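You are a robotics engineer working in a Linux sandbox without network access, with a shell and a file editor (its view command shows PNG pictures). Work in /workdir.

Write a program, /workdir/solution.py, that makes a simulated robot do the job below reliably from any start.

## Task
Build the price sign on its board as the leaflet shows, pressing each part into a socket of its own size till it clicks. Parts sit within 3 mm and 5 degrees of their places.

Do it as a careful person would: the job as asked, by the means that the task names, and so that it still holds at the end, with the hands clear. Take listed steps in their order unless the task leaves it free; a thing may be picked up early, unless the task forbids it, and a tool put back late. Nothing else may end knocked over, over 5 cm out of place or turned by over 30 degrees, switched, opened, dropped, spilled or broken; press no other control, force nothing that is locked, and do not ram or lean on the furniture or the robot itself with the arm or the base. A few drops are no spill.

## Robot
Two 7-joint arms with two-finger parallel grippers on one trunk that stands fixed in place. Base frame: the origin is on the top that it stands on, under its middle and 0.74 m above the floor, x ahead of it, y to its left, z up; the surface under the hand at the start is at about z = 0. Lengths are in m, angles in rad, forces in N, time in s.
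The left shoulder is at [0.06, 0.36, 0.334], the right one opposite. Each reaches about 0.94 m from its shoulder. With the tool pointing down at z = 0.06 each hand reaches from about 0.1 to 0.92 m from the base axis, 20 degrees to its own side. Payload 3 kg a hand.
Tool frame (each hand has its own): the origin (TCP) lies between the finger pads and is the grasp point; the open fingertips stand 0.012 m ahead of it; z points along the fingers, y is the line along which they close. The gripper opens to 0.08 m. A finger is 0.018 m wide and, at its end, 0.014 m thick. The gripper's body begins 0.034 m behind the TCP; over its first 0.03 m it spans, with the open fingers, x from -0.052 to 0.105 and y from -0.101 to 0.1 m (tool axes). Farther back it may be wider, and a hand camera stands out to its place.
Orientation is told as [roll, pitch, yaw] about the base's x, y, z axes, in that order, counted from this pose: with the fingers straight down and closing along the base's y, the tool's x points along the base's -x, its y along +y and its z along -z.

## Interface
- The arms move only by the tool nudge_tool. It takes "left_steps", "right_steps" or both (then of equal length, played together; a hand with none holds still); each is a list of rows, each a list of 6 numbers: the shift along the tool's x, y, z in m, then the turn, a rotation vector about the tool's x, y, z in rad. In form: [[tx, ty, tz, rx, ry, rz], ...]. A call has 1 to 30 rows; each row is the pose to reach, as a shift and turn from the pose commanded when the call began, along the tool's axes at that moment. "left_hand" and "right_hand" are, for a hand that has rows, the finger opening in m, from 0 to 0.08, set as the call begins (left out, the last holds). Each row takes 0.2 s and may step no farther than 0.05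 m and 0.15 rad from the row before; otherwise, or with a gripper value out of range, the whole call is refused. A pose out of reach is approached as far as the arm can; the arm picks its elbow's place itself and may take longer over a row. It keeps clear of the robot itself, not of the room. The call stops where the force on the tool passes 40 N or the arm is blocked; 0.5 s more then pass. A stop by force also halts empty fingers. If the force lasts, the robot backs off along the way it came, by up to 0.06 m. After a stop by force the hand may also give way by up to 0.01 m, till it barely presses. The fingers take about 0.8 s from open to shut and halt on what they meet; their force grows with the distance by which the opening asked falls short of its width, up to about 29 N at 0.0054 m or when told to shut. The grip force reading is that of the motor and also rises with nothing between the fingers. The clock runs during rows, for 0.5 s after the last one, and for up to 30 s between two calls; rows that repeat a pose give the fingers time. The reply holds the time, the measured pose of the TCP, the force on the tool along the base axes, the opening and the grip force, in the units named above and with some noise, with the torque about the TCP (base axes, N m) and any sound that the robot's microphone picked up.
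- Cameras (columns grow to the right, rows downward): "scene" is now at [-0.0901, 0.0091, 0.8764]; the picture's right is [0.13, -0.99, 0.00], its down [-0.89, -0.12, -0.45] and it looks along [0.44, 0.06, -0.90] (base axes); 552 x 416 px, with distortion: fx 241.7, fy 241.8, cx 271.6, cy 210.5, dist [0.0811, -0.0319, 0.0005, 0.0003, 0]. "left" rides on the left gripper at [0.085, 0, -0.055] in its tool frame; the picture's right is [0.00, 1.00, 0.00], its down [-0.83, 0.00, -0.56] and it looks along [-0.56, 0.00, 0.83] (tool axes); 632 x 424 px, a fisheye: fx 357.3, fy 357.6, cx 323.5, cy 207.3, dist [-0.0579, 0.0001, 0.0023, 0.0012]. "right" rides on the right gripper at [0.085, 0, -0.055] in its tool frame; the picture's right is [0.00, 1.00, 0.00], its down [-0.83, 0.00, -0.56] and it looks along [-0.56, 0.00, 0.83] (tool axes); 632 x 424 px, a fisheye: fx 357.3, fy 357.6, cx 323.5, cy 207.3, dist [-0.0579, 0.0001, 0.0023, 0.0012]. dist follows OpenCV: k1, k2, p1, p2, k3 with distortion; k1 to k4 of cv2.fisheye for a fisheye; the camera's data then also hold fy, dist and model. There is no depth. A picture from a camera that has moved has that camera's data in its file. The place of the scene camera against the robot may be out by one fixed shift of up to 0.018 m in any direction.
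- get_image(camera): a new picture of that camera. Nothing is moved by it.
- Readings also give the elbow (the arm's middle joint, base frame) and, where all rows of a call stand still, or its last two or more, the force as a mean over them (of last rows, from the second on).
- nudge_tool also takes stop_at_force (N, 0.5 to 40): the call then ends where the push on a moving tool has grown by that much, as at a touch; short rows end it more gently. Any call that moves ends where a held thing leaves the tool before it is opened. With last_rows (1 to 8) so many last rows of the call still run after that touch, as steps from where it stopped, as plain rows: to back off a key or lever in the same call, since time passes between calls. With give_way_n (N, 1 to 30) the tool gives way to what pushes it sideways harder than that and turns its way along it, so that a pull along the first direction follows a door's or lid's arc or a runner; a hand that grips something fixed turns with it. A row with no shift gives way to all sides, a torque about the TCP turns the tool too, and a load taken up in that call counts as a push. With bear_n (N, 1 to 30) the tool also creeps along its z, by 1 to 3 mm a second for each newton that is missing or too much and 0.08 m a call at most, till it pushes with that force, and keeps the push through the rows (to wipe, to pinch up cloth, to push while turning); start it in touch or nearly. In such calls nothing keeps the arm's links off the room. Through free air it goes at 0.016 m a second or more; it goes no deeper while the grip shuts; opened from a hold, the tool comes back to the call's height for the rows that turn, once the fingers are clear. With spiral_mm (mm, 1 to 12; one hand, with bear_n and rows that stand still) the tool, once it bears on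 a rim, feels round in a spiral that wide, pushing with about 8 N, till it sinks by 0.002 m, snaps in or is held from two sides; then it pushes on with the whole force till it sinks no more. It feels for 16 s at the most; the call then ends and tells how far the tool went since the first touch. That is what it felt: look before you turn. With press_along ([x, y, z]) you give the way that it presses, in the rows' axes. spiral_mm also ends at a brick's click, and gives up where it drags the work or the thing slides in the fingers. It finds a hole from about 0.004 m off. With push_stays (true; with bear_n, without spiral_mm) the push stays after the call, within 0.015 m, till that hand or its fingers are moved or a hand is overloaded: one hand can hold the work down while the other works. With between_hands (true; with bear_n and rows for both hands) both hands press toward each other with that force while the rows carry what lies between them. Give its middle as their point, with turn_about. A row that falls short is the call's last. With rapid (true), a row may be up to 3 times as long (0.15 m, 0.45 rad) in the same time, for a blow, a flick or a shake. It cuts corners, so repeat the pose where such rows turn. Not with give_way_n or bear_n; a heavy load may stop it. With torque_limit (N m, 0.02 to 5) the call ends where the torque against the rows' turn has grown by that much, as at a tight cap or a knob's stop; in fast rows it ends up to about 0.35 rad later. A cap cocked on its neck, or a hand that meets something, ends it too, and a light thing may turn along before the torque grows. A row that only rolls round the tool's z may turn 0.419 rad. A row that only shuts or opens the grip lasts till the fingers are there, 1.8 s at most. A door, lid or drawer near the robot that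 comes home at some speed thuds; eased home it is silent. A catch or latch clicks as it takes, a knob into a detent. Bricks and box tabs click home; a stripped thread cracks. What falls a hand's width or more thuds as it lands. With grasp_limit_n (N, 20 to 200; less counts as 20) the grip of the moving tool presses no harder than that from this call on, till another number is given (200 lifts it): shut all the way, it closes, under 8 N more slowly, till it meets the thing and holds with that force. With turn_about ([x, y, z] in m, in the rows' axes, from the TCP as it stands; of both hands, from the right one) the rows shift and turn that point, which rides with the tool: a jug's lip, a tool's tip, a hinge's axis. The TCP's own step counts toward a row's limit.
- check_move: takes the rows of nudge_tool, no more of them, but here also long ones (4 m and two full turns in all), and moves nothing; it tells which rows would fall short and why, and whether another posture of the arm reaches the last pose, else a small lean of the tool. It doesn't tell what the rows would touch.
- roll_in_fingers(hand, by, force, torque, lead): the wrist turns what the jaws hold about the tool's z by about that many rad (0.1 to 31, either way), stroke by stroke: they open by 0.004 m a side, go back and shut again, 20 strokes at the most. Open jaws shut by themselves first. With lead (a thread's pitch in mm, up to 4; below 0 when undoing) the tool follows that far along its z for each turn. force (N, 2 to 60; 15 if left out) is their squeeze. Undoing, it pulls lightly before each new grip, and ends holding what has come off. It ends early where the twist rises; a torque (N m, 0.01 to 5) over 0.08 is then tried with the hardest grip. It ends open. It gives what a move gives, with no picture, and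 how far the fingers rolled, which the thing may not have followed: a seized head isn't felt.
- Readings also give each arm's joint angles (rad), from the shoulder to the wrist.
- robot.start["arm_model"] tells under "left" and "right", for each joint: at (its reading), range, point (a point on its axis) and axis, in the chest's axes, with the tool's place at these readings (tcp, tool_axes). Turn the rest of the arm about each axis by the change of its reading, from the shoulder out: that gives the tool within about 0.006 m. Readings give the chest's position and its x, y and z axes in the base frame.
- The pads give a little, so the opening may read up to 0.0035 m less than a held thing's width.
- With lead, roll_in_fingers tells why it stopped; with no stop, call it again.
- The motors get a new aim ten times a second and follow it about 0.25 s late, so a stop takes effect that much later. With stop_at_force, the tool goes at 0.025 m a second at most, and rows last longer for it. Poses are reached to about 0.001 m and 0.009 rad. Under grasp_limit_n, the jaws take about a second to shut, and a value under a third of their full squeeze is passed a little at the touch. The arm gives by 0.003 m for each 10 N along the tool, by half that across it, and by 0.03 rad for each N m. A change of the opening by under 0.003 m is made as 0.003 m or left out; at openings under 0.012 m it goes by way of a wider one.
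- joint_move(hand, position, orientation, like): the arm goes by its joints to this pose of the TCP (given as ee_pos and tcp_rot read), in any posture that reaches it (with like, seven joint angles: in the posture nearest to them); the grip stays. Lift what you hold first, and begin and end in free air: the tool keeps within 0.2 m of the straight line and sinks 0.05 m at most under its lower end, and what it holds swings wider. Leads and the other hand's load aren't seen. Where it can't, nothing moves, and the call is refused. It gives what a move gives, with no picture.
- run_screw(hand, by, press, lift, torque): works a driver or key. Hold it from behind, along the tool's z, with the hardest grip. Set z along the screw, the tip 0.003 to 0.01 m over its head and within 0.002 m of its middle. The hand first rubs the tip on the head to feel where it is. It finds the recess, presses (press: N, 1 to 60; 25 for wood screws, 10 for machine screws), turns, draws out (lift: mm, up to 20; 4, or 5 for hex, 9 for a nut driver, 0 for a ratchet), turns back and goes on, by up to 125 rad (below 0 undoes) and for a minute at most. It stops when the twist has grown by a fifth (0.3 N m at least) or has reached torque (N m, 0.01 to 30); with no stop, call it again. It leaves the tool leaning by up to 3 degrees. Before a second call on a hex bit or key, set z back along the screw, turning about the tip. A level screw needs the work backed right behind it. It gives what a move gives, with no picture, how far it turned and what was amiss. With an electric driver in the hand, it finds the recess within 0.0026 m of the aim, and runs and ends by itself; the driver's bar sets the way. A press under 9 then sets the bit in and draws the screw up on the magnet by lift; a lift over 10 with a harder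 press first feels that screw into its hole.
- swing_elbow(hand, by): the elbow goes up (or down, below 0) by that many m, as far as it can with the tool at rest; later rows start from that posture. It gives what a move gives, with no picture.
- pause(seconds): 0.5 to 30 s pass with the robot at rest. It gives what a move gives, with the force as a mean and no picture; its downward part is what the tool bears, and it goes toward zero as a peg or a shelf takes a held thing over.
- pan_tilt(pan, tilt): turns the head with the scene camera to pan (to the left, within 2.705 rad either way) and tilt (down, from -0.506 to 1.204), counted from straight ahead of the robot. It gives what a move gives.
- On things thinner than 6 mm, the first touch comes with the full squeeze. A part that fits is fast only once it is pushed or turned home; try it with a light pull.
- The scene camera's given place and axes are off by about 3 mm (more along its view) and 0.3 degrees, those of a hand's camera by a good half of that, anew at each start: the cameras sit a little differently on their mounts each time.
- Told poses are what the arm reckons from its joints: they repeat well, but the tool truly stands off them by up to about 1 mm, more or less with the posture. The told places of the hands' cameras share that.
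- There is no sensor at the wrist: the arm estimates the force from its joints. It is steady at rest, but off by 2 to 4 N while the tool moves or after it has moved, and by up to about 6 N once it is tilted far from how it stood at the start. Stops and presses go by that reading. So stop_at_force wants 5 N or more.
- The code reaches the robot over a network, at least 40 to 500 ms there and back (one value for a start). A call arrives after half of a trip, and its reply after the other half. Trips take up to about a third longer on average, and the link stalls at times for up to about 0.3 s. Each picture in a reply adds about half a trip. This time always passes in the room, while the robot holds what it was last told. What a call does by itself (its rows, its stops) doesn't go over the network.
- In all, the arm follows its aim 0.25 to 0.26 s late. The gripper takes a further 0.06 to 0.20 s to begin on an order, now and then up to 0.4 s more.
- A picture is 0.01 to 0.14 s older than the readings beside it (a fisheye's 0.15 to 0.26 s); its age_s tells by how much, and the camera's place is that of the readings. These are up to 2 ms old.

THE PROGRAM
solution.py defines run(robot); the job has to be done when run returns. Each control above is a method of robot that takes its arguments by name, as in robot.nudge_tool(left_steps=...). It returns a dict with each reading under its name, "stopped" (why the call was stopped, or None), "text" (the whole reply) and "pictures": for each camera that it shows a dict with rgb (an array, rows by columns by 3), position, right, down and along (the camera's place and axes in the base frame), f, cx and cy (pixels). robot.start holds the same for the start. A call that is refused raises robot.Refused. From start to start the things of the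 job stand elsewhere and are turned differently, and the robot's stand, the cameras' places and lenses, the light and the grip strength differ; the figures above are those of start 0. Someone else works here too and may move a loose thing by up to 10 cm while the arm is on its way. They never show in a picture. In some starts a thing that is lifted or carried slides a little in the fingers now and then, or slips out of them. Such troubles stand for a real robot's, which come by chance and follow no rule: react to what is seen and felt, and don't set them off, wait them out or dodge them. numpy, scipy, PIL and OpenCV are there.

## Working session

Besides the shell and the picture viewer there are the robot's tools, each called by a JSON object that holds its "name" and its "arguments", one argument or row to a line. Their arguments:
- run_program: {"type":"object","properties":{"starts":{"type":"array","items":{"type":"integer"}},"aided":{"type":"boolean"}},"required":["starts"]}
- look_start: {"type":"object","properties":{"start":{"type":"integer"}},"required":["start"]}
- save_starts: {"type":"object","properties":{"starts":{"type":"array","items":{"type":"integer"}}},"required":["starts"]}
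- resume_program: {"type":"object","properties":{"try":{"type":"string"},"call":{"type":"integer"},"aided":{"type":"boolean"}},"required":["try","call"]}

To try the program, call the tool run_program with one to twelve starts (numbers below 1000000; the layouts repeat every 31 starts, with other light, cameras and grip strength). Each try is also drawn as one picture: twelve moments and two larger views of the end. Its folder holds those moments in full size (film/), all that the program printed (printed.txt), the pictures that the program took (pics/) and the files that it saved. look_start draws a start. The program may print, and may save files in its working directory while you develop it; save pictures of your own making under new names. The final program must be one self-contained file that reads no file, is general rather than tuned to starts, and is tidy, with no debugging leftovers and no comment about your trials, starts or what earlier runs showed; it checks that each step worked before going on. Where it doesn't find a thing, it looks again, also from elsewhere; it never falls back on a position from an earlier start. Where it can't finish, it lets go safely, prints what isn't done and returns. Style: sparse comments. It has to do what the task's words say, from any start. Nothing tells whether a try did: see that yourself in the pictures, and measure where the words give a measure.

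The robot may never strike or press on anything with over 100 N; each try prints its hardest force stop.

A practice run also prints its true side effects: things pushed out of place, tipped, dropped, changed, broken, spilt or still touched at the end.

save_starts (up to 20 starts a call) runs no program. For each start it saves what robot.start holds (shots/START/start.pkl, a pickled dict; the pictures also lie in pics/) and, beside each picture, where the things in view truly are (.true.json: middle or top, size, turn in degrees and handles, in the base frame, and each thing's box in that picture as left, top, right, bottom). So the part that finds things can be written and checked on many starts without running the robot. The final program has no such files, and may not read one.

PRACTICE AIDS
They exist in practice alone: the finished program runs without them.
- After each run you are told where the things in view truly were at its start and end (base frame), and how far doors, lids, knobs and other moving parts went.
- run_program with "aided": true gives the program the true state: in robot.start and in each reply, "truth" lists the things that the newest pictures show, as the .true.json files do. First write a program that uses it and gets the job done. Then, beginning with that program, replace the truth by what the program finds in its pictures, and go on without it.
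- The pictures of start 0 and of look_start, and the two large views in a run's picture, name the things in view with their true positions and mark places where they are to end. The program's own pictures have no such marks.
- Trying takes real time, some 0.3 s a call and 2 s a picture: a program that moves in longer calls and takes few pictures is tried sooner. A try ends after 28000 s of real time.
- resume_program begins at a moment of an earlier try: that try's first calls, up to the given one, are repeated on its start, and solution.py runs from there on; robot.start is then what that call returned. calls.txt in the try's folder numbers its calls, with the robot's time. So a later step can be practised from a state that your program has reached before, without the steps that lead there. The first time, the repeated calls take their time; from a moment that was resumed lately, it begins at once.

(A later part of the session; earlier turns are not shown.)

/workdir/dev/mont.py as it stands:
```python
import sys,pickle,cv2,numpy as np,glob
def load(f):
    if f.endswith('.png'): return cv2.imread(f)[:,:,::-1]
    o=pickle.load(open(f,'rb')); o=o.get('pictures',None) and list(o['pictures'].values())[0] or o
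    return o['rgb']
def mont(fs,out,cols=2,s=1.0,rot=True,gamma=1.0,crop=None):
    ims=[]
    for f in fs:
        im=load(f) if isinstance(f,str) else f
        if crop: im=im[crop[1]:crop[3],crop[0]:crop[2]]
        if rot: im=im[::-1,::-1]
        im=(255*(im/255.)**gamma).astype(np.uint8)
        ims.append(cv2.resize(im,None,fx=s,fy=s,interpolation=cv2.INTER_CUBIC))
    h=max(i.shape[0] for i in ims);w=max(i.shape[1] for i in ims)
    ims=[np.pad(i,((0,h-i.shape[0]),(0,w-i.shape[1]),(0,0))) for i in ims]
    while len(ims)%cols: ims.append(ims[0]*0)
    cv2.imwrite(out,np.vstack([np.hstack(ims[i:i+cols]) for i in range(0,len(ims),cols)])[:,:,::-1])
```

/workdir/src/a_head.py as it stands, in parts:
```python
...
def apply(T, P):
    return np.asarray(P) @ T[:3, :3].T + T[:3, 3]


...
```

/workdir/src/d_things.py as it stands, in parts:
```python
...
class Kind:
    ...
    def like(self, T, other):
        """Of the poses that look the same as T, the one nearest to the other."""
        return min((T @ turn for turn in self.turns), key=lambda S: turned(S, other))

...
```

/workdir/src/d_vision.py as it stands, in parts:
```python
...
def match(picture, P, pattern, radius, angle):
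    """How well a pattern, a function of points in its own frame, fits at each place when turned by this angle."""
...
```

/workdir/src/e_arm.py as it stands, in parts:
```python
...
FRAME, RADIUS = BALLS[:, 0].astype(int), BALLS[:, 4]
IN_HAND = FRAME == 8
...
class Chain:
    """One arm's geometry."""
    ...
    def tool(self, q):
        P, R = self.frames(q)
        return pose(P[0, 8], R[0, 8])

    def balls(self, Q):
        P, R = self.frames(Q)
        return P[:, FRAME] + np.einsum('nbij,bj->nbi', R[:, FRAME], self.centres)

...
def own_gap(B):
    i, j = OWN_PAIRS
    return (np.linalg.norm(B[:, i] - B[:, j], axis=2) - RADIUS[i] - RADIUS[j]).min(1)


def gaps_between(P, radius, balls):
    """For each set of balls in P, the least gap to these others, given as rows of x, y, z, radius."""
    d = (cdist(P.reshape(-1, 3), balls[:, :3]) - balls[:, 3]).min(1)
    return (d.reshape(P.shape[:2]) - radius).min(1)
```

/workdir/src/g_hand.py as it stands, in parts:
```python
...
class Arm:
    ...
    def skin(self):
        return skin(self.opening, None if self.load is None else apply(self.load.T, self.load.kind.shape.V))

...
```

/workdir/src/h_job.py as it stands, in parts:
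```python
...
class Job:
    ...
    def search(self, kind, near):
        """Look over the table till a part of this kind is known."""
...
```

```bash
cd /workdir && cat > dev/show.py <<'E'
import sys,re
f=sys.argv[1]; pat=sys.argv[2]; b=int(sys.argv[3]) if len(sys.argv)>3 else 0; a=int(sys.argv[4]) if len(sys.argv)>4 else 0
L=[re.sub(r' +',' ',re.sub(r'stops so far: \d+, the hardest at \d+ N','',l.rstrip())) for l in open(f'/workdir/runs/{f}/log.txt')]
L=[re.sub(r"'orientation': \[[^\]]*\]|'press_along': \[[^\]]*\]|'hand': |'position': |_tool",'',l) for l in L]
if re.fullmatch(r'\d+-\d+',pat):
    lo,hi=map(int,pat.split('-')); n=0
    for l in L:
        m=re.match(r'(\d+) \[',l); n=int(m[1]) if m else n
        if lo<=n<=hi: print(l[:420])
else:
    last=-9
    for i,l in enumerate(L):
        if re.search(pat,l):
            if i-b>last+1 and (a or b): print('--')
            for j in range(max(i-b,last+1),min(i+a+1,len(L))): print(L[j][:420]); last=j
E
for r in 4 28 6; do echo == $r; python3 dev/show.py 017_start$r 'REFUSED|g=[0-9.]+ +[a-zA-Z]' | grep -v bear_n; done
```

```text
== 4
53 [164] joint_move {'right', [0.5689, 0.0716, 0.2862], 'like': [0.25, 0.34, 0.6, -1.91, -1.06, 2.27, -2.33], } -> t=96.1 p=[ 655.8 -397.1 333.5] q=[-0.27 0.11 0.34 -1.99 -0.61 2.11 -1.3 ] F=[-3.2, -2.0, -0.6] w=0.0461 g=0.0 stopped (right hand): the force on the tool passed its limit at 40 N (the readings are from after the stop); the commanded pose is now the measured one stopped (right hand): the force on the tool
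REFUSED joint_move {'left', [0.3654, 0.2064, 0.1248], 'like': [-0.15, 0.21, 0.06, -2.54, -0.83, 1.86, 2.81], } it found no way there; nothing moved
REFUSED joint_move {'left', [0.4346, 0.2064, 0.1248], 'like': [0.96, 0.06, -1.19, -2.81, -2.36, 2.39, 2.94], } it found no way there; nothing moved
REFUSED joint_move {'left', [0.36, 0.2083, 0.1248], 'like': [-1.41, 0.04, 1.34, -2.85, -1.48, 2.08, 2.81], } it found no way there; nothing moved
254 [671] nudge {'right_steps': '2 rows to [ 0.2 -0.39 30.41 -2. -0. -3.02]', 'stop_at_force': 12} -> t=402.4 p=[ 452.2 -400.6 13. ] q=[-0.11 0.38 0. -2.68 -0.01 3.06 -0.24] F=[-1.2, 0.1, 1.3] w=0.0482 g=0.0 stopped in row 2 (right hand): the force on the tool passed its limit at 40 N (the readings are from after the stop); the commanded pose is now the measured one stopped in row 2 (right hand): the force on the too
463 [1130] joint_move {'right', [0.7132, -0.2986, 0.4287], 'like': [-1.35, 0.53, 1.38, -2.15, -1.03, 3.29, -2.04], } -> t=712.6 p=[ 687.7 -544.7 296.2] q=[-1.19 0.29 0.89 -2.13 -0.72 2.84 -1.71] F=[1.6, -0.2, 0.3] w=0.022 g=0.1 stopped (right hand): the force on the tool passed its limit at 40 N (the readings are from after the stop); the commanded pose is now the measured one stopped (right hand): the force on the t
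== 28
REFUSED joint_move {'left', [0.44, 0.0083, 0.1248], 'like': [0.43, 0.53, -1.02, -2.41, -1.69, 2.68, 2.75], } it found no way there; nothing moved
REFUSED joint_move {'left', [0.44, 0.0079, 0.1277], 'like': [0.46, 0.57, -1.18, -2.49, -0.9, 3.09, 1.91], } it found no way there; nothing moved
REFUSED joint_move {'left', [0.3654, 0.0064, 0.1248], 'like': [0.51, 0.63, -1.06, -2.41, -0.7, 2.39, 2.36], } it found no way there; nothing moved
REFUSED joint_move {'left', [0.3788, 0.6467, 0.1702], 'like': [-0.54, -0.43, 1.43, -2.71, 1.4, 2.7, 0.99], } it found no way there; nothing moved
REFUSED joint_move {'left', [0.4148, 0.6225, 0.3238], 'like': [0.39, -0.37, 0.5, -2.59, 2.2, 3.29, 0.32], } it found no way there; nothing moved
REFUSED joint_move {'left', [0.4709, 0.4092, 0.1755], 'like': [0.84, -0.03, -0.39, -2.81, 1.23, 3.44, 1.42], } it found no way there; nothing moved
REFUSED joint_move {'left', [0.44, 0.0079, 0.1277], 'like': [0.53, 0.63, -1.2, -2.53, -0.57, 3.15, 1.65], } it found no way there; nothing moved
REFUSED joint_move {'left', [0.5498, 0.305, 0.2285], 'like': [1.09, -0.21, -1.33, -2.51, -2.18, 2.94, 0.89], } it found no way there; nothing moved
REFUSED joint_move {'left', [0.36, 0.0085, 0.1285], 'like': [0.33, 0.53, -0.75, -2.55, 1.44, 3.43, -0.21], } it found no way there; nothing moved
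REFUSED joint_move {'left', [0.44, -0.0908, 0.1253], 'like': [0.28, 1.02, -0.82, -2.2, 1.29, 3.49, 0.11], } it found no way there; nothing moved
REFUSED joint_move {'left', [0.44, 0.0085, 0.1285], 'like': [0.62, 0.75, -1.08, -2.53, 0.56, 3.14, 0.75], } it found no way there; nothing moved
REFUSED joint_move {'left', [0.28, -0.0915, 0.1285], 'like': [-0.08, 0.48, -0.85, -2.67, 0.29, 3.52, 0.5], } it found no way there; nothing moved
REFUSED joint_move {'left', [0.44, 0.0085, 0.1285], 'like': [0.62, 0.75, -1.08, -2.53, 0.56, 3.14, 0.75], } it found no way there; nothing moved
470 [1334] nudge {'left_steps': '3 rows to [0. 0. 0. 0. 0. 0.]', 'left_hand': 0.018000000000000002} -> t=897.1 p=[320.9 179. 36.5] q=[-0.28 0.22 -0.14 -2.89 0.69 3.11 -1.11] F=[-0.6, 0.1, -1.0] w=0.018 g=0.1 heard: snap
REFUSED joint_move {'left', [0.178, 0.2105, 0.069], 'like': [-0.53, 0.14, -0.51, -2.84, -2.8, 3.34, 1.46], } it found no way there; nothing moved
REFUSED joint_move {'left', [0.178, 0.2105, 0.069], 'like': [-0.53, 0.14, -0.51, -2.84, -2.8, 3.34, 1.46], } it found no way there; nothing moved
REFUSED joint_move {'left', [0.178, 0.2105, 0.069], 'like': [-0.53, 0.14, -0.51, -2.84, -2.8, 3.34, 1.46], } it found no way there; nothing moved
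REFUSED joint_move {'left', [0.178, 0.2105, 0.069], 'like': [-0.53, 0.14, -0.51, -2.84, -2.8, 3.34, 1.46], } it found no way there; nothing moved
REFUSED joint_move {'left', [0.178, 0.2105, 0.069], 'like': [-0.53, 0.14, -0.51, -2.84, -2.8, 3.34, 1.46], } it found no way there; nothing moved
REFUSED joint_move {'left', [0.178, 0.2105, 0.069], 'like': [-0.53, 0.14, -0.51, -2.84, -2.8, 3.34, 1.46], } it found no way there; nothing moved
REFUSED joint_move {'left', [0.178, 0.2105, 0.069], 'like': [-0.53, 0.14, -0.51, -2.84, -2.8, 3.34, 1.46], } it found no way there; nothing moved
REFUSED joint_move {'left', [0.178, 0.2105, 0.069], 'like': [-0.53, 0.14, -0.51, -2.84, -2.8, 3.34, 1.46], } it found no way there; nothing moved
REFUSED joint_move {'left', [0.178, 0.2105, 0.069], 'like': [-0.53, 0.14, -0.51, -2.84, -2.8, 3.34, 1.46], } it found no way there; nothing moved
REFUSED joint_move {'left', [0.178, 0.2105, 0.069], 'like': [-0.53, 0.14, -0.51, -2.84, -2.8, 3.34, 1.46], } it found no way there; nothing moved
REFUSED joint_move {'left', [0.178, 0.2105, 0.069], 'like': [-0.53, 0.14, -0.51, -2.84, -2.8, 3.34, 1.46], } it found no way there; nothing moved
REFUSED joint_move {'left', [0.178, 0.2105, 0.069], 'like': [-0.53, 0.14, -0.51, -2.84, -2.8, 3.34, 1.46], } it found no way there; nothing moved
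REFUSED joint_move {'left', [0.178, 0.2105, 0.069], 'like': [-0.53, 0.14, -0.51, -2.84, -2.8, 3.34, 1.46], } it found no way there; nothing moved
REFUSED joint_move {'left', [0.178, 0.2105, 0.069], 'like': [-0.53, 0.14, -0.51, -2.84, -2.8, 3.34, 1.46], } it found no way there; nothing moved
REFUSED joint_move {'left', [0.178, 0.2105, 0.069], 'like': [-0.53, 0.14, -0.51, -2.84, -2.8, 3.34, 1.46], } it found no way there; nothing moved
REFUSED joint_move {'left', [0.178, 0.2105, 0.069], 'like': [-0.53, 0.14, -0.51, -2.84, -2.8, 3.34, 1.46], } it found no way there; nothing moved
REFUSED joint_move {'left', [0.178, 0.2105, 0.069], 'like': [-0.53, 0.14, -0.51, -2.84, -2.8, 3.34, 1.46], } it found no way there; nothing moved
REFUSED joint_move {'left', [0.178, 0.2105, 0.069], 'like': [-0.53, 0.14, -0.51, -2.84, -2.8, 3.34, 1.46], } it found no way there; nothing moved
REFUSED joint_move {'left', [0.178, 0.2105, 0.069], 'like': [-0.53, 0.14, -0.51, -2.84, -2.8, 3.34, 1.46], } it found no way there; nothing moved
REFUSED joint_move {'left', [0.178, 0.2105, 0.069], 'like': [-0.53, 0.14, -0.51, -2.84, -2.8, 3.34, 1.46], } it found no way there; nothing moved
REFUSED joint_move {'left', [0.178, 0.2105, 0.069], 'like': [-0.53, 0.14, -0.51, -2.84, -2.8, 3.34, 1.46], } it found no way there; nothing moved
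REFUSED joint_move {'left', [0.178, 0.2105, 0.069], 'like': [-0.53, 0.14, -0.51, -2.84, -2.8, 3.34, 1.46], } it found no way there; nothing moved
REFUSED joint_move {'left', [0.178, 0.2105, 0.069], 'like': [-0.53, 0.14, -0.51, -2.84, -2.8, 3.34, 1.46], } it found no way there; nothing moved
REFUSED joint_move {'left', [0.178, 0.2105, 0.069], 'like': [-0.53, 0.14, -0.51, -2.84, -2.8, 3.34, 1.46], } it found no way there; nothing moved
REFUSED joint_move {'left', [0.178, 0.2105, 0.069], 'like': [-0.53, 0.14, -0.51, -2.84, -2.8, 3.34, 1.46], } it found no way there; nothing moved
REFUSED joint_move {'left', [0.178, 0.2105, 0.069], 'like': [-0.53, 0.14, -0.51, -2.84, -2.8, 3.34, 1.46], } it found no way there; nothing moved
REFUSED joint_move {'left', [0.178, 0.2105, 0.069], 'like': [-0.53, 0.14, -0.51, -2.84, -2.8, 3.34, 1.46], } it found no way there; nothing moved
REFUSED joint_move {'left', [0.178, 0.2105, 0.069], 'like': [-0.53, 0.14, -0.51, -2.84, -2.8, 3.34, 1.46], } it found no way there; nothing moved
REFUSED joint_move {'left', [0.178, 0.2105, 0.069], 'like': [-0.53, 0.14, -0.51, -2.84, -2.8, 3.34, 1.46], } it found no way there; nothing moved
REFUSED joint_move {'left', [0.178, 0.2105, 0.069], 'like': [-0.53, 0.14, -0.51, -2.84, -2.8, 3.34, 1.46], } it found no way there; nothing moved
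REFUSED joint_move {'left', [0.178, 0.2105, 0.069], 'like': [-0.53, 0.14, -0.51, -2.84, -2.8, 3.34, 1.46], } it found no way there; nothing moved
REFUSED joint_move {'left', [0.178, 0.2105, 0.069], 'like': [-0.53, 0.14, -0.51, -2.84, -2.8, 3.34, 1.46], } it found no way there; nothing moved
REFUSED joint_move {'left', [0.178, 0.2105, 0.069], 'like': [-0.53, 0.14, -0.51, -2.84, -2.8, 3.34, 1.46], } it found no way there; nothing moved
REFUSED joint_move {'left', [0.178, 0.2105, 0.069], 'like': [-0.53, 0.14, -0.51, -2.84, -2.8, 3.34, 1.46], } it found no way there; nothing moved
REFUSED joint_move {'left', [0.178, 0.2105, 0.069], 'like': [-0.53, 0.14, -0.51, -2.84, -2.8, 3.34, 1.46], } it found no way there; nothing moved
REFUSED joint_move {'left', [0.178, 0.2105, 0.069], 'like': [-0.53, 0.14, -0.51, -2.84, -2.8, 3.34, 1.46], } it found no way there; nothing moved
REFUSED joint_move {'left', [0.178, 0.2105, 0.069], 'like': [-0.53, 0.14, -0.51, -2.84, -2.8, 3.34, 1.46], } it found no way there; nothing moved
REFUSED joint_move {'left', [0.178, 0.2105, 0.069], 'like': [-0.53, 0.14, -0.51, -2.84, -2.8, 3.34, 1.46], } it found no way there; nothing moved
REFUSED joint_move {'left', [0.178, 0.2105, 0.069], 'like': [-0.53, 0.14, -0.51, -2.84, -2.8, 3.34, 1.46], } it found no way there; nothing moved
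REFUSED joint_move {'left', [0.178, 0.2105, 0.069], 'like': [-0.53, 0.14, -0.51, -2.84, -2.8, 3.34, 1.46], } it found no way there; nothing moved
REFUSED joint_move {'left', [0.178, 0.2105, 0.069], 'like': [-0.53, 0.14, -0.51, -2.84, -2.8, 3.34, 1.46], } it found no way there; nothing moved
REFUSED joint_move {'left', [0.178, 0.2105, 0.069], 'like': [-0.53, 0.14, -0.51, -2.84, -2.8, 3.34, 1.46], } it found no way there; nothing moved
REFUSED joint_move {'left', [0.178, 0.2105, 0.069], 'like': [-0.53, 0.14, -0.51, -2.84, -2.8, 3.34, 1.46], } it found no way there; nothing moved
REFUSED joint_move {'left', [0.178, 0.2105, 0.069], 'like': [-0.53, 0.14, -0.51, -2.84, -2.8, 3.34, 1.46], } it found no way there; nothing moved
REFUSED joint_move {'left', [0.178, 0.2105, 0.069], 'like': [-0.53, 0.14, -0.51, -2.84, -2.8, 3.34, 1.46], } it found no way there; nothing moved
REFUSED joint_move {'left', [0.178, 0.2105, 0.069], 'like': [-0.53, 0.14, -0.51, -2.84, -2.8, 3.34, 1.46], } it found no way there; nothing moved
REFUSED joint_move {'left', [0.178, 0.2105, 0.069], 'like': [-0.53, 0.14, -0.51, -2.84, -2.8, 3.34, 1.46], } it found no way there; nothing moved
REFUSED joint_move {'left', [0.178, 0.2105, 0.069], 'like': [-0.53, 0.14, -0.51, -2.84, -2.8, 3.34, 1.46], } it found no way there; nothing moved
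REFUSED joint_move {'left', [0.178, 0.2105, 0.069], 'like': [-0.53, 0.14, -0.51, -2.84, -2.8, 3.34, 1.46], } it found no way there; nothing moved
REFUSED joint_move {'left', [0.178, 0.2105, 0.069], 'like': [-0.53, 0.14, -0.51, -2.84, -2.8, 3.34, 1.46], } it found no way there; nothing moved
REFUSED joint_move {'left', [0.178, 0.2105, 0.069], 'like': [-0.53, 0.14, -0.51, -2.84, -2.8, 3.34, 1.46], } it found no way there; nothing moved
REFUSED joint_move {'left', [0.178, 0.2105, 0.069], 'like': [-0.53, 0.14, -0.51, -2.84, -2.8, 3.34, 1.46], } it found no way there; nothing moved
REFUSED joint_move {'left', [0.178, 0.2105, 0.069], 'like': [-0.53, 0.14, -0.51, -2.84, -2.8, 3.34, 1.46], } it found no way there; nothing moved
REFUSED joint_move {'left', [0.178, 0.2105, 0.069], 'like': [-0.53, 0.14, -0.51, -2.84, -2.8, 3.34, 1.46], } it found no way there; nothing moved
REFUSED joint_move {'left', [0.178, 0.2105, 0.069], 'like': [-0.53, 0.14, -0.51, -2.84, -2.8, 3.34, 1.46], } it found no way there; nothing moved
REFUSED joint_move {'left', [0.178, 0.2105, 0.069], 'like': [-0.53, 0.14, -0.51, -2.84, -2.8, 3.34, 1.46], } it found no way there; nothing moved
REFUSED joint_move {'left', [0.178, 0.2105, 0.069], 'like': [-0.53, 0.14, -0.51, -2.84, -2.8, 3.34, 1.46], } it found no way there; nothing moved
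REFUSED joint_move {'left', [0.178, 0.2105, 0.069], 'like': [-0.53, 0.14, -0.51, -2.84, -2.8, 3.34, 1.46], } it found no way there; nothing moved
REFUSED joint_move {'left', [0.178, 0.2105, 0.069], 'like': [-0.53, 0.14, -0.51, -2.84, -2.8, 3.34, 1.46], } it found no way there; nothing moved
REFUSED joint_move {'left', [0.178, 0.2105, 0.069], 'like': [-0.53, 0.14, -0.51, -2.84, -2.8, 3.34, 1.46], } it found no way there; nothing moved
REFUSED joint_move {'right', [0.1803, 0.2098, 0.0689], 'like': [1.18, 0.53, 0.18, -2.09, -0.18, 2.61, 1.18], } it found no way there; nothing moved
REFUSED joint_move {'right', [0.1803, 0.2098, 0.0689], 'like': [1.67, 0.55, -0.3, -2.08, 0.3, 2.59, 0.85], } it found no way there; nothing moved
REFUSED joint_move {'right', [0.1803, 0.2098, 0.0689], 'like': [0.6, 0.72, 0.76, -2.04, -0.78, 2.44, 1.56], } it found no way there; nothing moved
REFUSED joint_move {'right', [0.1803, 0.2098, 0.0689], 'like': [1.18, 0.53, 0.18, -2.09, -0.18, 2.61, 1.18], } it found no way there; nothing moved
REFUSED joint_move {'right', [0.1803, 0.2098, 0.0689], 'like': [1.67, 0.55, -0.3, -2.08, 0.3, 2.59, 0.85], } it found no way there; nothing moved
REFUSED joint_move {'right', [0.1803, 0.2098, 0.0689], 'like': [1.18, 0.53, 0.18, -2.09, -0.18, 2.61, 1.18], } it found no way there; nothing moved
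REFUSED joint_move {'right', [0.1803, 0.2098, 0.0689], 'like': [1.67, 0.55, -0.3, -2.08, 0.3, 2.59, 0.85], } it found no way there; nothing moved
REFUSED joint_move {'right', [0.1803, 0.2098, 0.0689], 'like': [0.6, 0.72, 0.76, -2.04, -0.78, 2.44, 1.56], } it found no way there; nothing moved
REFUSED joint_move {'right', [0.1803, 0.2098, 0.0689], 'like': [1.18, 0.53, 0.18, -2.09, -0.18, 2.61, 1.18], } it found no way there; nothing moved
REFUSED joint_move {'right', [0.1803, 0.2098, 0.0689], 'like': [1.67, 0.55, -0.3, -2.08, 0.3, 2.59, 0.85], } it found no way there; nothing moved
REFUSED joint_move {'left', [0.3654, 0.3064, 0.1248], 'like': [-1.43, -1.31, 1.83, -2.52, 0.56, 1.82, 1.85], } it found no way there; nothing moved
REFUSED joint_move {'left', [0.36, 0.3083, 0.1248], 'like': [-1.06, -1.18, 1.92, -2.88, 0.55, 2.46, 1.65], } it found no way there; nothing moved
REFUSED joint_move {'left', [0.4349, 0.306, 0.1277], 'like': [-1.55, -0.79, 1.54, -2.92, -0.92, 3.44, 1.98], } it found no way there; nothing moved
REFUSED joint_move {'left', [0.3654, 0.3064, 0.1248], 'like': [-1.43, -1.31, 1.83, -2.52, 0.56, 1.82, 1.85], } it found no way there; nothing moved
REFUSED joint_move {'left', [0.4346, 0.3064, 0.1248], 'like': [-1.35, -1.44, 1.71, -2.92, -0.97, 3.6, 2.55], } it found no way there; nothing moved
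REFUSED joint_move {'left', [0.3654, 0.3064, 0.1248], 'like': [-1.43, -1.31, 1.83, -2.52, 0.56, 1.82, 1.85], } it found no way there; nothing moved
REFUSED joint_move {'left', [0.5358, 0.0507, 0.1839], 'like': [0.45, 0.37, -0.9, -2.45, 0.52, 3.16, 1.41], } it found no way there; nothing moved
REFUSED joint_move {'left', [0.4819, 0.5773, 0.2327], 'like': [-0.66, -0.42, 1.25, -2.63, 1.21, 2.73, 2.34], } it found no way there; nothing moved
610 [1665] nudge {'right_steps': '2 rows to [ 0.04 -0.62 25.02 4.3 -2.27 -0.51]', 'stop_at_force': 8} -> t=1208.2 p=[389. -4. 24.2] q=[ 1.51 0.57 -0.53 -2.4 0.77 2.9 0.32] F=[2.3, 0.7, 2.7] w=0.0035 g=42.1 stopped in row 2 (right hand): the force on the tool changed by as much as was asked; the commanded pose now lies on the row's line, as far along as the tool got stopped in row 2 (right hand): the force on the tool
627 [1700] nudge {'left_steps': '1 rows to [-0.39 0.22 15.69 6.24 0.19 -1.89]', 'stop_at_force': 12} -> t=1241.6 p=[406.3 264.9 45.2] q=[-0.61 0.23 0.24 -2.82 -0.33 3.06 -1.62] F=[0.4, 0.7, 3.3] w=0.0035 g=42.3 stopped in row 1 (left hand): the force on the tool changed by as much as was asked; the commanded pose now lies on the row's line, as far along as the tool got stopped in row 1 (left hand): the force on the t
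634 [1720] nudge {'left_steps': '2 rows to [ 0.37 0.34 24.8 0.47 1.4 0.47]', 'stop_at_force': 8} -> t=1254.9 p=[359.7 -3.9 22.8] q=[ 0.21 0.83 -0.95 -2.33 1.2 2.44 1.47] F=[-1.4, 1.2, 1.7] w=0.0035 g=41.9 stopped in row 2 (left hand): the force on the tool changed by as much as was asked; the commanded pose now lies on the row's line, as far along as the tool got stopped in row 2 (left hand): the force on the tool ch
== 6
399 [1092] nudge {'right_steps': '5 rows to [0. 0. 0. 0. 0. 0.]', 'right_hand': 0.0} -> t=705.9 p=[ 429.1 -400.6 12.4] q=[-0.27 0.37 0.06 -2.73 -0.41 3.1 -1.17] F=[-1.6, -0.7, 2.2] w=0.0503 g=0.3 stopped in row 1 (right hand): the force on the tool passed its limit at 40 N (the readings are from after the stop); the commanded pose is now the measured one stopped in row 1 (right hand): the force on the tool passed its
REFUSED joint_move {'left', [0.44, -0.2877, 0.1282], 'like': [-0.2, 1.12, -0.97, -1.83, -0.11, 3.31, 1.2], } it found no way there; nothing moved
486 [1316] joint_move {'right', [0.7092, -0.0746, 0.3541], 'like': [0.04, 0.29, 0.51, -1.9, -1.64, 2.39, -2.33], } -> t=867.5 p=[ 686. -508.8 485.6] q=[-0.59 0.04 0.56 -1.87 -1.13 2.07 -2.12] F=[-1.2, 3.2, 2.6] w=0.0223 g=0.1 stopped (right hand): the force on the tool passed its limit at 40 N (the readings are from after the stop); the commanded pose is now the measured one stopped (right hand): the force on the too
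487 [1318] joint_move {'right', [0.7023, -0.0573, 0.3488], 'like': [0.06, 0.3, 0.5, -1.9, -1.65, 2.41, -0.76], } -> t=868.9 p=[ 690.1 -501.8 481.6] q=[-0.59 0.03 0.56 -1.89 -1.15 2.11 -2.06] F=[-2.5, 1.0, 3.7] w=0.0223 g=0.0 stopped (right hand): the force on the tool passed its limit at 40 N (the readings are from after the stop); the commanded pose is now the measured one stopped (right hand): the force on the tool
488 [1320] joint_move {'right', [0.7091, -0.0447, 0.3452], 'like': [-0.21, 0.4, 0.83, -1.86, -1.72, 2.36, -2.42], } -> t=870.1 p=[ 692.8 -497.7 478.7] q=[-0.59 0.02 0.55 -1.91 -1.16 2.17 -2.06] F=[0.1, -1.9, 4.3] w=0.0223 g=0.1 stopped (right hand): the force on the tool passed its limit at 40 N (the readings are from after the stop); the commanded pose is now the measured one stopped (right hand): the force on the t
489 [1322] joint_move {'right', [0.5462, 0.1404, 0.3008], 'like': [0.04, 0.45, 0.93, -1.96, -1.78, 2.31, -0.5], } -> t=871.6 p=[ 694.5 -492.1 476.5] q=[-0.58 0.02 0.55 -1.91 -1.16 2.18 -2.05] F=[0.3, 0.4, 2.4] w=0.0223 g=0.1 stopped (right hand): the force on the tool passed its limit at 40 N (the readings are from after the stop); the commanded pose is now the measured one stopped (right hand): the force on the tool
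490 [1325] joint_move {'right', [0.6965, -0.0339, 0.352], 'like': [0.31, 0.27, 0.23, -1.9, -1.69, 2.56, -2.17], } -> t=873.0 p=[ 700.2 -480.9 473.9] q=[-0.57 0.02 0.54 -1.93 -1.19 2.24 -2.04] F=[-6.0, 1.7, 3.0] w=0.0223 g=0.0 stopped (right hand): the force on the tool passed its limit at 48 N (the readings are from after the stop); the commanded pose is now the measured one stopped (right hand): the force on the too
491 [1326] joint_move {'right', [0.7118, -0.0862, 0.512], 'like': [-0.08, 0.17, 0.69, -1.8, -1.68, 2.15, -2.44], } -> t=874.4 p=[ 702.4 -471.9 474.9] q=[-0.56 0.01 0.54 -1.94 -1.21 2.26 -2.04] F=[0.8, 1.7, 3.5] w=0.0223 g=0.2 stopped (right hand): the force on the tool passed its limit at 40 N (the readings are from after the stop); the commanded pose is now the measured one stopped (right hand): the force on the too
492 [1327] joint_move {'right', [0.5874, -0.0098, 0.3179], 'like': [-0.37, 0.23, 1.11, -2.13, -1.53, 2.31, -2.45], } -> t=875.8 p=[ 703. -458. 469.8] q=[-0.56 0.01 0.55 -1.96 -1.22 2.29 -2.03] F=[1.0, 2.4, 3.4] w=0.0223 g=0.0 stopped (right hand): the force on the tool passed its limit at 40 N (the readings are from after the stop); the commanded pose is now the measured one stopped (right hand): the force on the too
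493 [1328] joint_move {'right', [0.6801, -0.0247, 0.343], 'like': [0.2, 0.26, 0.36, -1.93, -1.7, 2.57, -2.23], } -> t=877.1 p=[ 706.9 -442.8 465.3] q=[-0.55 0. 0.55 -1.97 -1.24 2.32 -2.01] F=[-1.3, 0.5, 1.6] w=0.0223 g=0.1 stopped (right hand): the force on the tool passed its limit at 40 N (the readings are from after the stop); the commanded pose is now the measured one stopped (right hand): the force on the tool p
494 [1330] joint_move {'right', [0.6772, -0.006, 0.3378], 'like': [0.41, 0.27, 0.14, -1.91, -1.75, 2.66, -2.09], } -> t=878.6 p=[ 711.6 -428.7 463.4] q=[-0.54 0. 0.55 -1.99 -1.28 2.37 -1.98] F=[1.4, 2.1, 2.3] w=0.0223 g=0.0 stopped (right hand): the force on the tool passed its limit at 40 N (the readings are from after the stop); the commanded pose is now the measured one stopped (right hand): the force on the tool 
495 [1332] joint_move {'right', [0.3302, 0.2655, 0.1618], 'like': [0.44, 0.65, 0.75, -1.97, -2.19, 2.62, -2.68], } -> t=879.9 p=[ 712.5 -422.2 460.3] q=[-0.53 0. 0.55 -2. -1.3 2.39 -1.97] F=[0.4, 2.6, 1.8] w=0.0223 g=0.0 stopped (right hand): the force on the tool passed its limit at 40 N (the readings are from after the stop); the commanded pose is now the measured one stopped (right hand): the force on the tool pas
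REFUSED joint_move {'left', [0.4345, 0.2065, 0.1285], 'like': [-2.11, -0.46, 2.01, -2.96, 0.22, 3.62, 0.69], } it found no way there; nothing moved
REFUSED joint_move {'left', [0.2859, 0.207, 0.1253], 'like': [-1.42, -1.43, 1.91, -2.79, 0.78, 2.02, 1.59], } it found no way there; nothing moved
REFUSED joint_move {'left', [0.28, 0.2092, 0.1253], 'like': [-1.6, -1.27, 1.81, -2.73, -2.49, 3.54, -1.95], } it found no way there; nothing moved
REFUSED joint_move {'left', [0.4766, 0.376, 0.1117], 'like': [1.22, 0.23, -1.12, -2.62, 0.52, 2.62, 1.32], } it found no way there; nothing moved
REFUSED joint_move {'left', [0.5907, 0.2931, 0.2697], 'like': [-0.22, -0.03, 0.21, -2.66, 0.43, 3.42, -1.02], } it found no way there; nothing moved
REFUSED joint_move {'left', [0.28, 0.2092, 0.1253], 'like': [-1.6, -1.27, 1.81, -2.73, -2.49, 3.54, -1.95], } it found no way there; nothing moved
REFUSED joint_move {'left', [0.28, 0.2092, 0.1253], 'like': [-1.6, -1.27, 1.81, -2.73, -2.49, 3.54, -1.95], } it found no way there; nothing moved
REFUSED joint_move {'left', [0.4345, 0.2065, 0.1285], 'like': [-2.22, -0.39, 2.16, -2.95, 0.42, 3.64, 0.5], } it found no way there; nothing moved
REFUSED joint_move {'left', [0.2859, 0.207, 0.1253], 'like': [-1.42, -1.43, 1.91, -2.79, 0.78, 2.02, 1.59], } it found no way there; nothing moved
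658 [1666] joint_move {'right', [0.6545, -0.4429, 0.3658], 'like': [-0.52, 0.0, 0.35, -2.06, 0.23, 2.33, -1.17], } -> t=1191.3 p=[ 671.5 -134.6 351.6] q=[-0.19 0.12 0.53 -2.05 0.38 2.61 -1.2 ] F=[0.3, 1.2, 2.8] w=0.0801 g=0.0 stopped (right hand): the force on the tool passed its limit at 40 N (the readings are from after the stop); the commanded pose is now the measured one stopped (right hand): the force on the too
```

```bash
cd /workdir && cat > dev/t5.py <<'E'
from common import *
import re
def parse(run):
    out=[]; q={}
    for l in open(f'/workdir/runs/{run}/log.txt'):
        side=re.search(r"'(left|right)",l)
        if not side or l.startswith('   #'): continue
        side=side[1]; like=re.search(r"'like': (\[[^\]]*\])",l); m=re.search(r" q=\[([^\]]*)\]",l); w=re.search(r" w=([0-9.]+)",l)
        before=dict(q)
        if m: q[side]=np.array(m[1].split(),float)
        if like: out.append(dict(run=run,n=l.split()[0],side=side,before=before,goal=np.array(eval(like[1])),after=q.get(side),refused=l.startswith('REFUSED'),stop='stopped (' in l))
    return out
if __name__=='__main__':
  for run in sys.argv[1:]:
    for m in parse(run):
        if m['stop']:
            c=Chain(m['side']); q=m['after']; B=c.balls(q)[0]; H=skin(0.04); HB=apply(c.tool(q),H[:,:3])
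            o=[s for s in m['before'] if s!=m['side']][0]; OB=np.c_[Chain(o).balls(m['before'][o])[0],RADIUS]
            print(run,m['n'],'tcp',c.tool(q)[:3,3],'maxx links',(B[:,0]+RADIUS)[~IN_HAND].max().round(3),'hand',(HB[:,0]+H[:,3]).max().round(3),'own',own_gap(B[None]).round(3),'other',gaps_between(B[None],RADIUS,OB).round(2),'dq',m['goal']-m['before'][m['side']])
E
python3 dev/t5.py 017_start4 017_start6; ls runs/017_start6/film; python3 dev/show.py 017_start6 484-497 | cut -c1-220
```

```text
017_start4 53 tcp [ 0.66 -0.4   0.33] maxx links 0.735 hand 0.756 own [0.12] other [0.38] dq [ 0.7   0.27  0.22  0.1  -0.52  0.19 -1.23]
017_start4 463 tcp [ 0.69 -0.54  0.29] maxx links 0.708 hand 0.756 own [0.15] other [0.39] dq [-0.23  0.37  0.75 -0.03 -0.52  0.7  -0.49]
017_start6 486 tcp [ 0.69 -0.51  0.48] maxx links 0.722 hand 0.754 own [0.15] other [0.49] dq [ 0.66  0.27 -0.03 -0.04 -0.54  0.35 -0.22]
017_start6 487 tcp [ 0.69 -0.5   0.48] maxx links 0.722 hand 0.756 own [0.15] other [0.49] dq [ 0.65  0.26 -0.06 -0.03 -0.52  0.34  1.36]
017_start6 488 tcp [ 0.69 -0.5   0.48] maxx links 0.719 hand 0.756 own [0.15] other [0.49] dq [ 0.38  0.37  0.27  0.03 -0.57  0.25 -0.36]
017_start6 489 tcp [ 0.69 -0.49  0.48] maxx links 0.719 hand 0.758 own [0.15] other [0.49] dq [ 0.63  0.43  0.38 -0.05 -0.62  0.14  1.56]
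017_start6 490 tcp [ 0.7  -0.48  0.47] maxx links 0.718 hand 0.758 own [0.15] other [0.48] dq [ 0.89  0.25 -0.32  0.01 -0.53  0.38 -0.12]
017_start6 491 tcp [ 0.7  -0.47  0.48] maxx links 0.714 hand 0.757 own [0.15] other [0.48] dq [ 0.49  0.15  0.15  0.13 -0.49 -0.09 -0.4 ]
017_start6 492 tcp [ 0.7  -0.46  0.47] maxx links 0.711 hand 0.757 own [0.15] other [0.48] dq [ 0.19  0.22  0.57 -0.19 -0.32  0.05 -0.41]
017_start6 493 tcp [ 0.71 -0.45  0.47] maxx links 0.708 hand 0.756 own [0.15] other [0.48] dq [ 0.76  0.25 -0.19  0.03 -0.48  0.28 -0.2 ]
017_start6 494 tcp [ 0.71 -0.43  0.46] maxx links 0.705 hand 0.756 own [0.15] other [0.48] dq [ 0.96  0.27 -0.41  0.06 -0.51  0.34 -0.08]
017_start6 495 tcp [ 0.71 -0.42  0.46] maxx links 0.702 hand 0.756 own [0.15] other [0.48] dq [ 0.98  0.65  0.2   0.02 -0.91  0.25 -0.7 ]
017_start6 658 tcp [ 0.67 -0.14  0.35] maxx links 0.718 hand 0.756 own [0.14] other [0.34] dq [-0.48 -0.2  -0.35 -0.03 -0.23 -0.43  0.03]
00_0s.png
01_49s.png
02_102s.png
03_147s.png
04_209s.png
05_293s.png
06_455s.png
07_628s.png
08_774s.png
09_904s.png
10_1114s.png
11_1246s.png
484 [1311] nudge {'right_steps': '3 rows to [0. 0. 0. 0. 0. 0.]', 'right_hand': 0.022} -> t=863.3 p=[ 143.9 -849. 407. ] q=[-1.35 -0.2 -0.05 -2.1 -0.01 1.9 -1.49] F=[-1.0, 3.1, 1.6] w=0.0223 g=0.1 
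485 [1314] joint_move {'right', [0.6714, -0.5364, 0.4936], 'like': [-0.34, 0.02, 0.26, -1.86, -1.09, 2.05, -2.11], } -> t=866.1 p=[ 671.8 -535.3 494.2] q=[-0.62 0.02 0.54 -1.86 -1.1 2.04 -2.11] F=[0.5, 1.2, 3.3] w=0.0223
486 [1316] joint_move {'right', [0.7092, -0.0746, 0.3541], 'like': [0.04, 0.29, 0.51, -1.9, -1.64, 2.39, -2.33], } -> t=867.5 p=[ 686. -508.8 485.6] q=[-0.59 0.04 0.56 -1.87 -1.13 2.07 -2.12] F=[-1.2, 3.2, 2.6] w=0.0223 
487 [1318] joint_move {'right', [0.7023, -0.0573, 0.3488], 'like': [0.06, 0.3, 0.5, -1.9, -1.65, 2.41, -0.76], } -> t=868.9 p=[ 690.1 -501.8 481.6] q=[-0.59 0.03 0.56 -1.89 -1.15 2.11 -2.06] F=[-2.5, 1.0, 3.7] w=0.0223 g
488 [1320] joint_move {'right', [0.7091, -0.0447, 0.3452], 'like': [-0.21, 0.4, 0.83, -1.86, -1.72, 2.36, -2.42], } -> t=870.1 p=[ 692.8 -497.7 478.7] q=[-0.59 0.02 0.55 -1.91 -1.16 2.17 -2.06] F=[0.1, -1.9, 4.3] w=0.022
489 [1322] joint_move {'right', [0.5462, 0.1404, 0.3008], 'like': [0.04, 0.45, 0.93, -1.96, -1.78, 2.31, -0.5], } -> t=871.6 p=[ 694.5 -492.1 476.5] q=[-0.58 0.02 0.55 -1.91 -1.16 2.18 -2.05] F=[0.3, 0.4, 2.4] w=0.0223 g
490 [1325] joint_move {'right', [0.6965, -0.0339, 0.352], 'like': [0.31, 0.27, 0.23, -1.9, -1.69, 2.56, -2.17], } -> t=873.0 p=[ 700.2 -480.9 473.9] q=[-0.57 0.02 0.54 -1.93 -1.19 2.24 -2.04] F=[-6.0, 1.7, 3.0] w=0.0223 
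491 [1326] joint_move {'right', [0.7118, -0.0862, 0.512], 'like': [-0.08, 0.17, 0.69, -1.8, -1.68, 2.15, -2.44], } -> t=874.4 p=[ 702.4 -471.9 474.9] q=[-0.56 0.01 0.54 -1.94 -1.21 2.26 -2.04] F=[0.8, 1.7, 3.5] w=0.0223 
492 [1327] joint_move {'right', [0.5874, -0.0098, 0.3179], 'like': [-0.37, 0.23, 1.11, -2.13, -1.53, 2.31, -2.45], } -> t=875.8 p=[ 703. -458. 469.8] q=[-0.56 0.01 0.55 -1.96 -1.22 2.29 -2.03] F=[1.0, 2.4, 3.4] w=0.0223 
493 [1328] joint_move {'right', [0.6801, -0.0247, 0.343], 'like': [0.2, 0.26, 0.36, -1.93, -1.7, 2.57, -2.23], } -> t=877.1 p=[ 706.9 -442.8 465.3] q=[-0.55 0. 0.55 -1.97 -1.24 2.32 -2.01] F=[-1.3, 0.5, 1.6] w=0.0223 g=0
494 [1330] joint_move {'right', [0.6772, -0.006, 0.3378], 'like': [0.41, 0.27, 0.14, -1.91, -1.75, 2.66, -2.09], } -> t=878.6 p=[ 711.6 -428.7 463.4] q=[-0.54 0. 0.55 -1.99 -1.28 2.37 -1.98] F=[1.4, 2.1, 2.3] w=0.0223 g=
495 [1332] joint_move {'right', [0.3302, 0.2655, 0.1618], 'like': [0.44, 0.65, 0.75, -1.97, -2.19, 2.62, -2.68], } -> t=879.9 p=[ 712.5 -422.2 460.3] q=[-0.53 0. 0.55 -2. -1.3 2.39 -1.97] F=[0.4, 2.6, 1.8] w=0.0223 g=0.0
 # mount TROUBLE ('the right arm found no way',)
496 [1337] joint_move {'left', [0.39, 0.2542, 0.0716], 'like': [-0.11, 0.1, -0.25, -2.81, -1.11, 2.86, 2.3], } -> t=882.6 p=[390.2 253.9 71.6] q=[-0.1 0.1 -0.26 -2.81 -1.1 2.86 2.29] F=[-1.7, 0.1, -0.4] w=0.0348 g=29.1 
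497 [1338] nudge {'left_steps': '2 rows to [ 0.21 -0.13 32.46 -2.06 -2. -0.19]'} -> t=883.8 p=[389.9 245.1 40.1] q=[-0.1 0.24 -0.3 -2.74 -1.3 2.93 2.47] F=[-0.5, -0.1, 0.2] w=0.0348 g=29.3 
```

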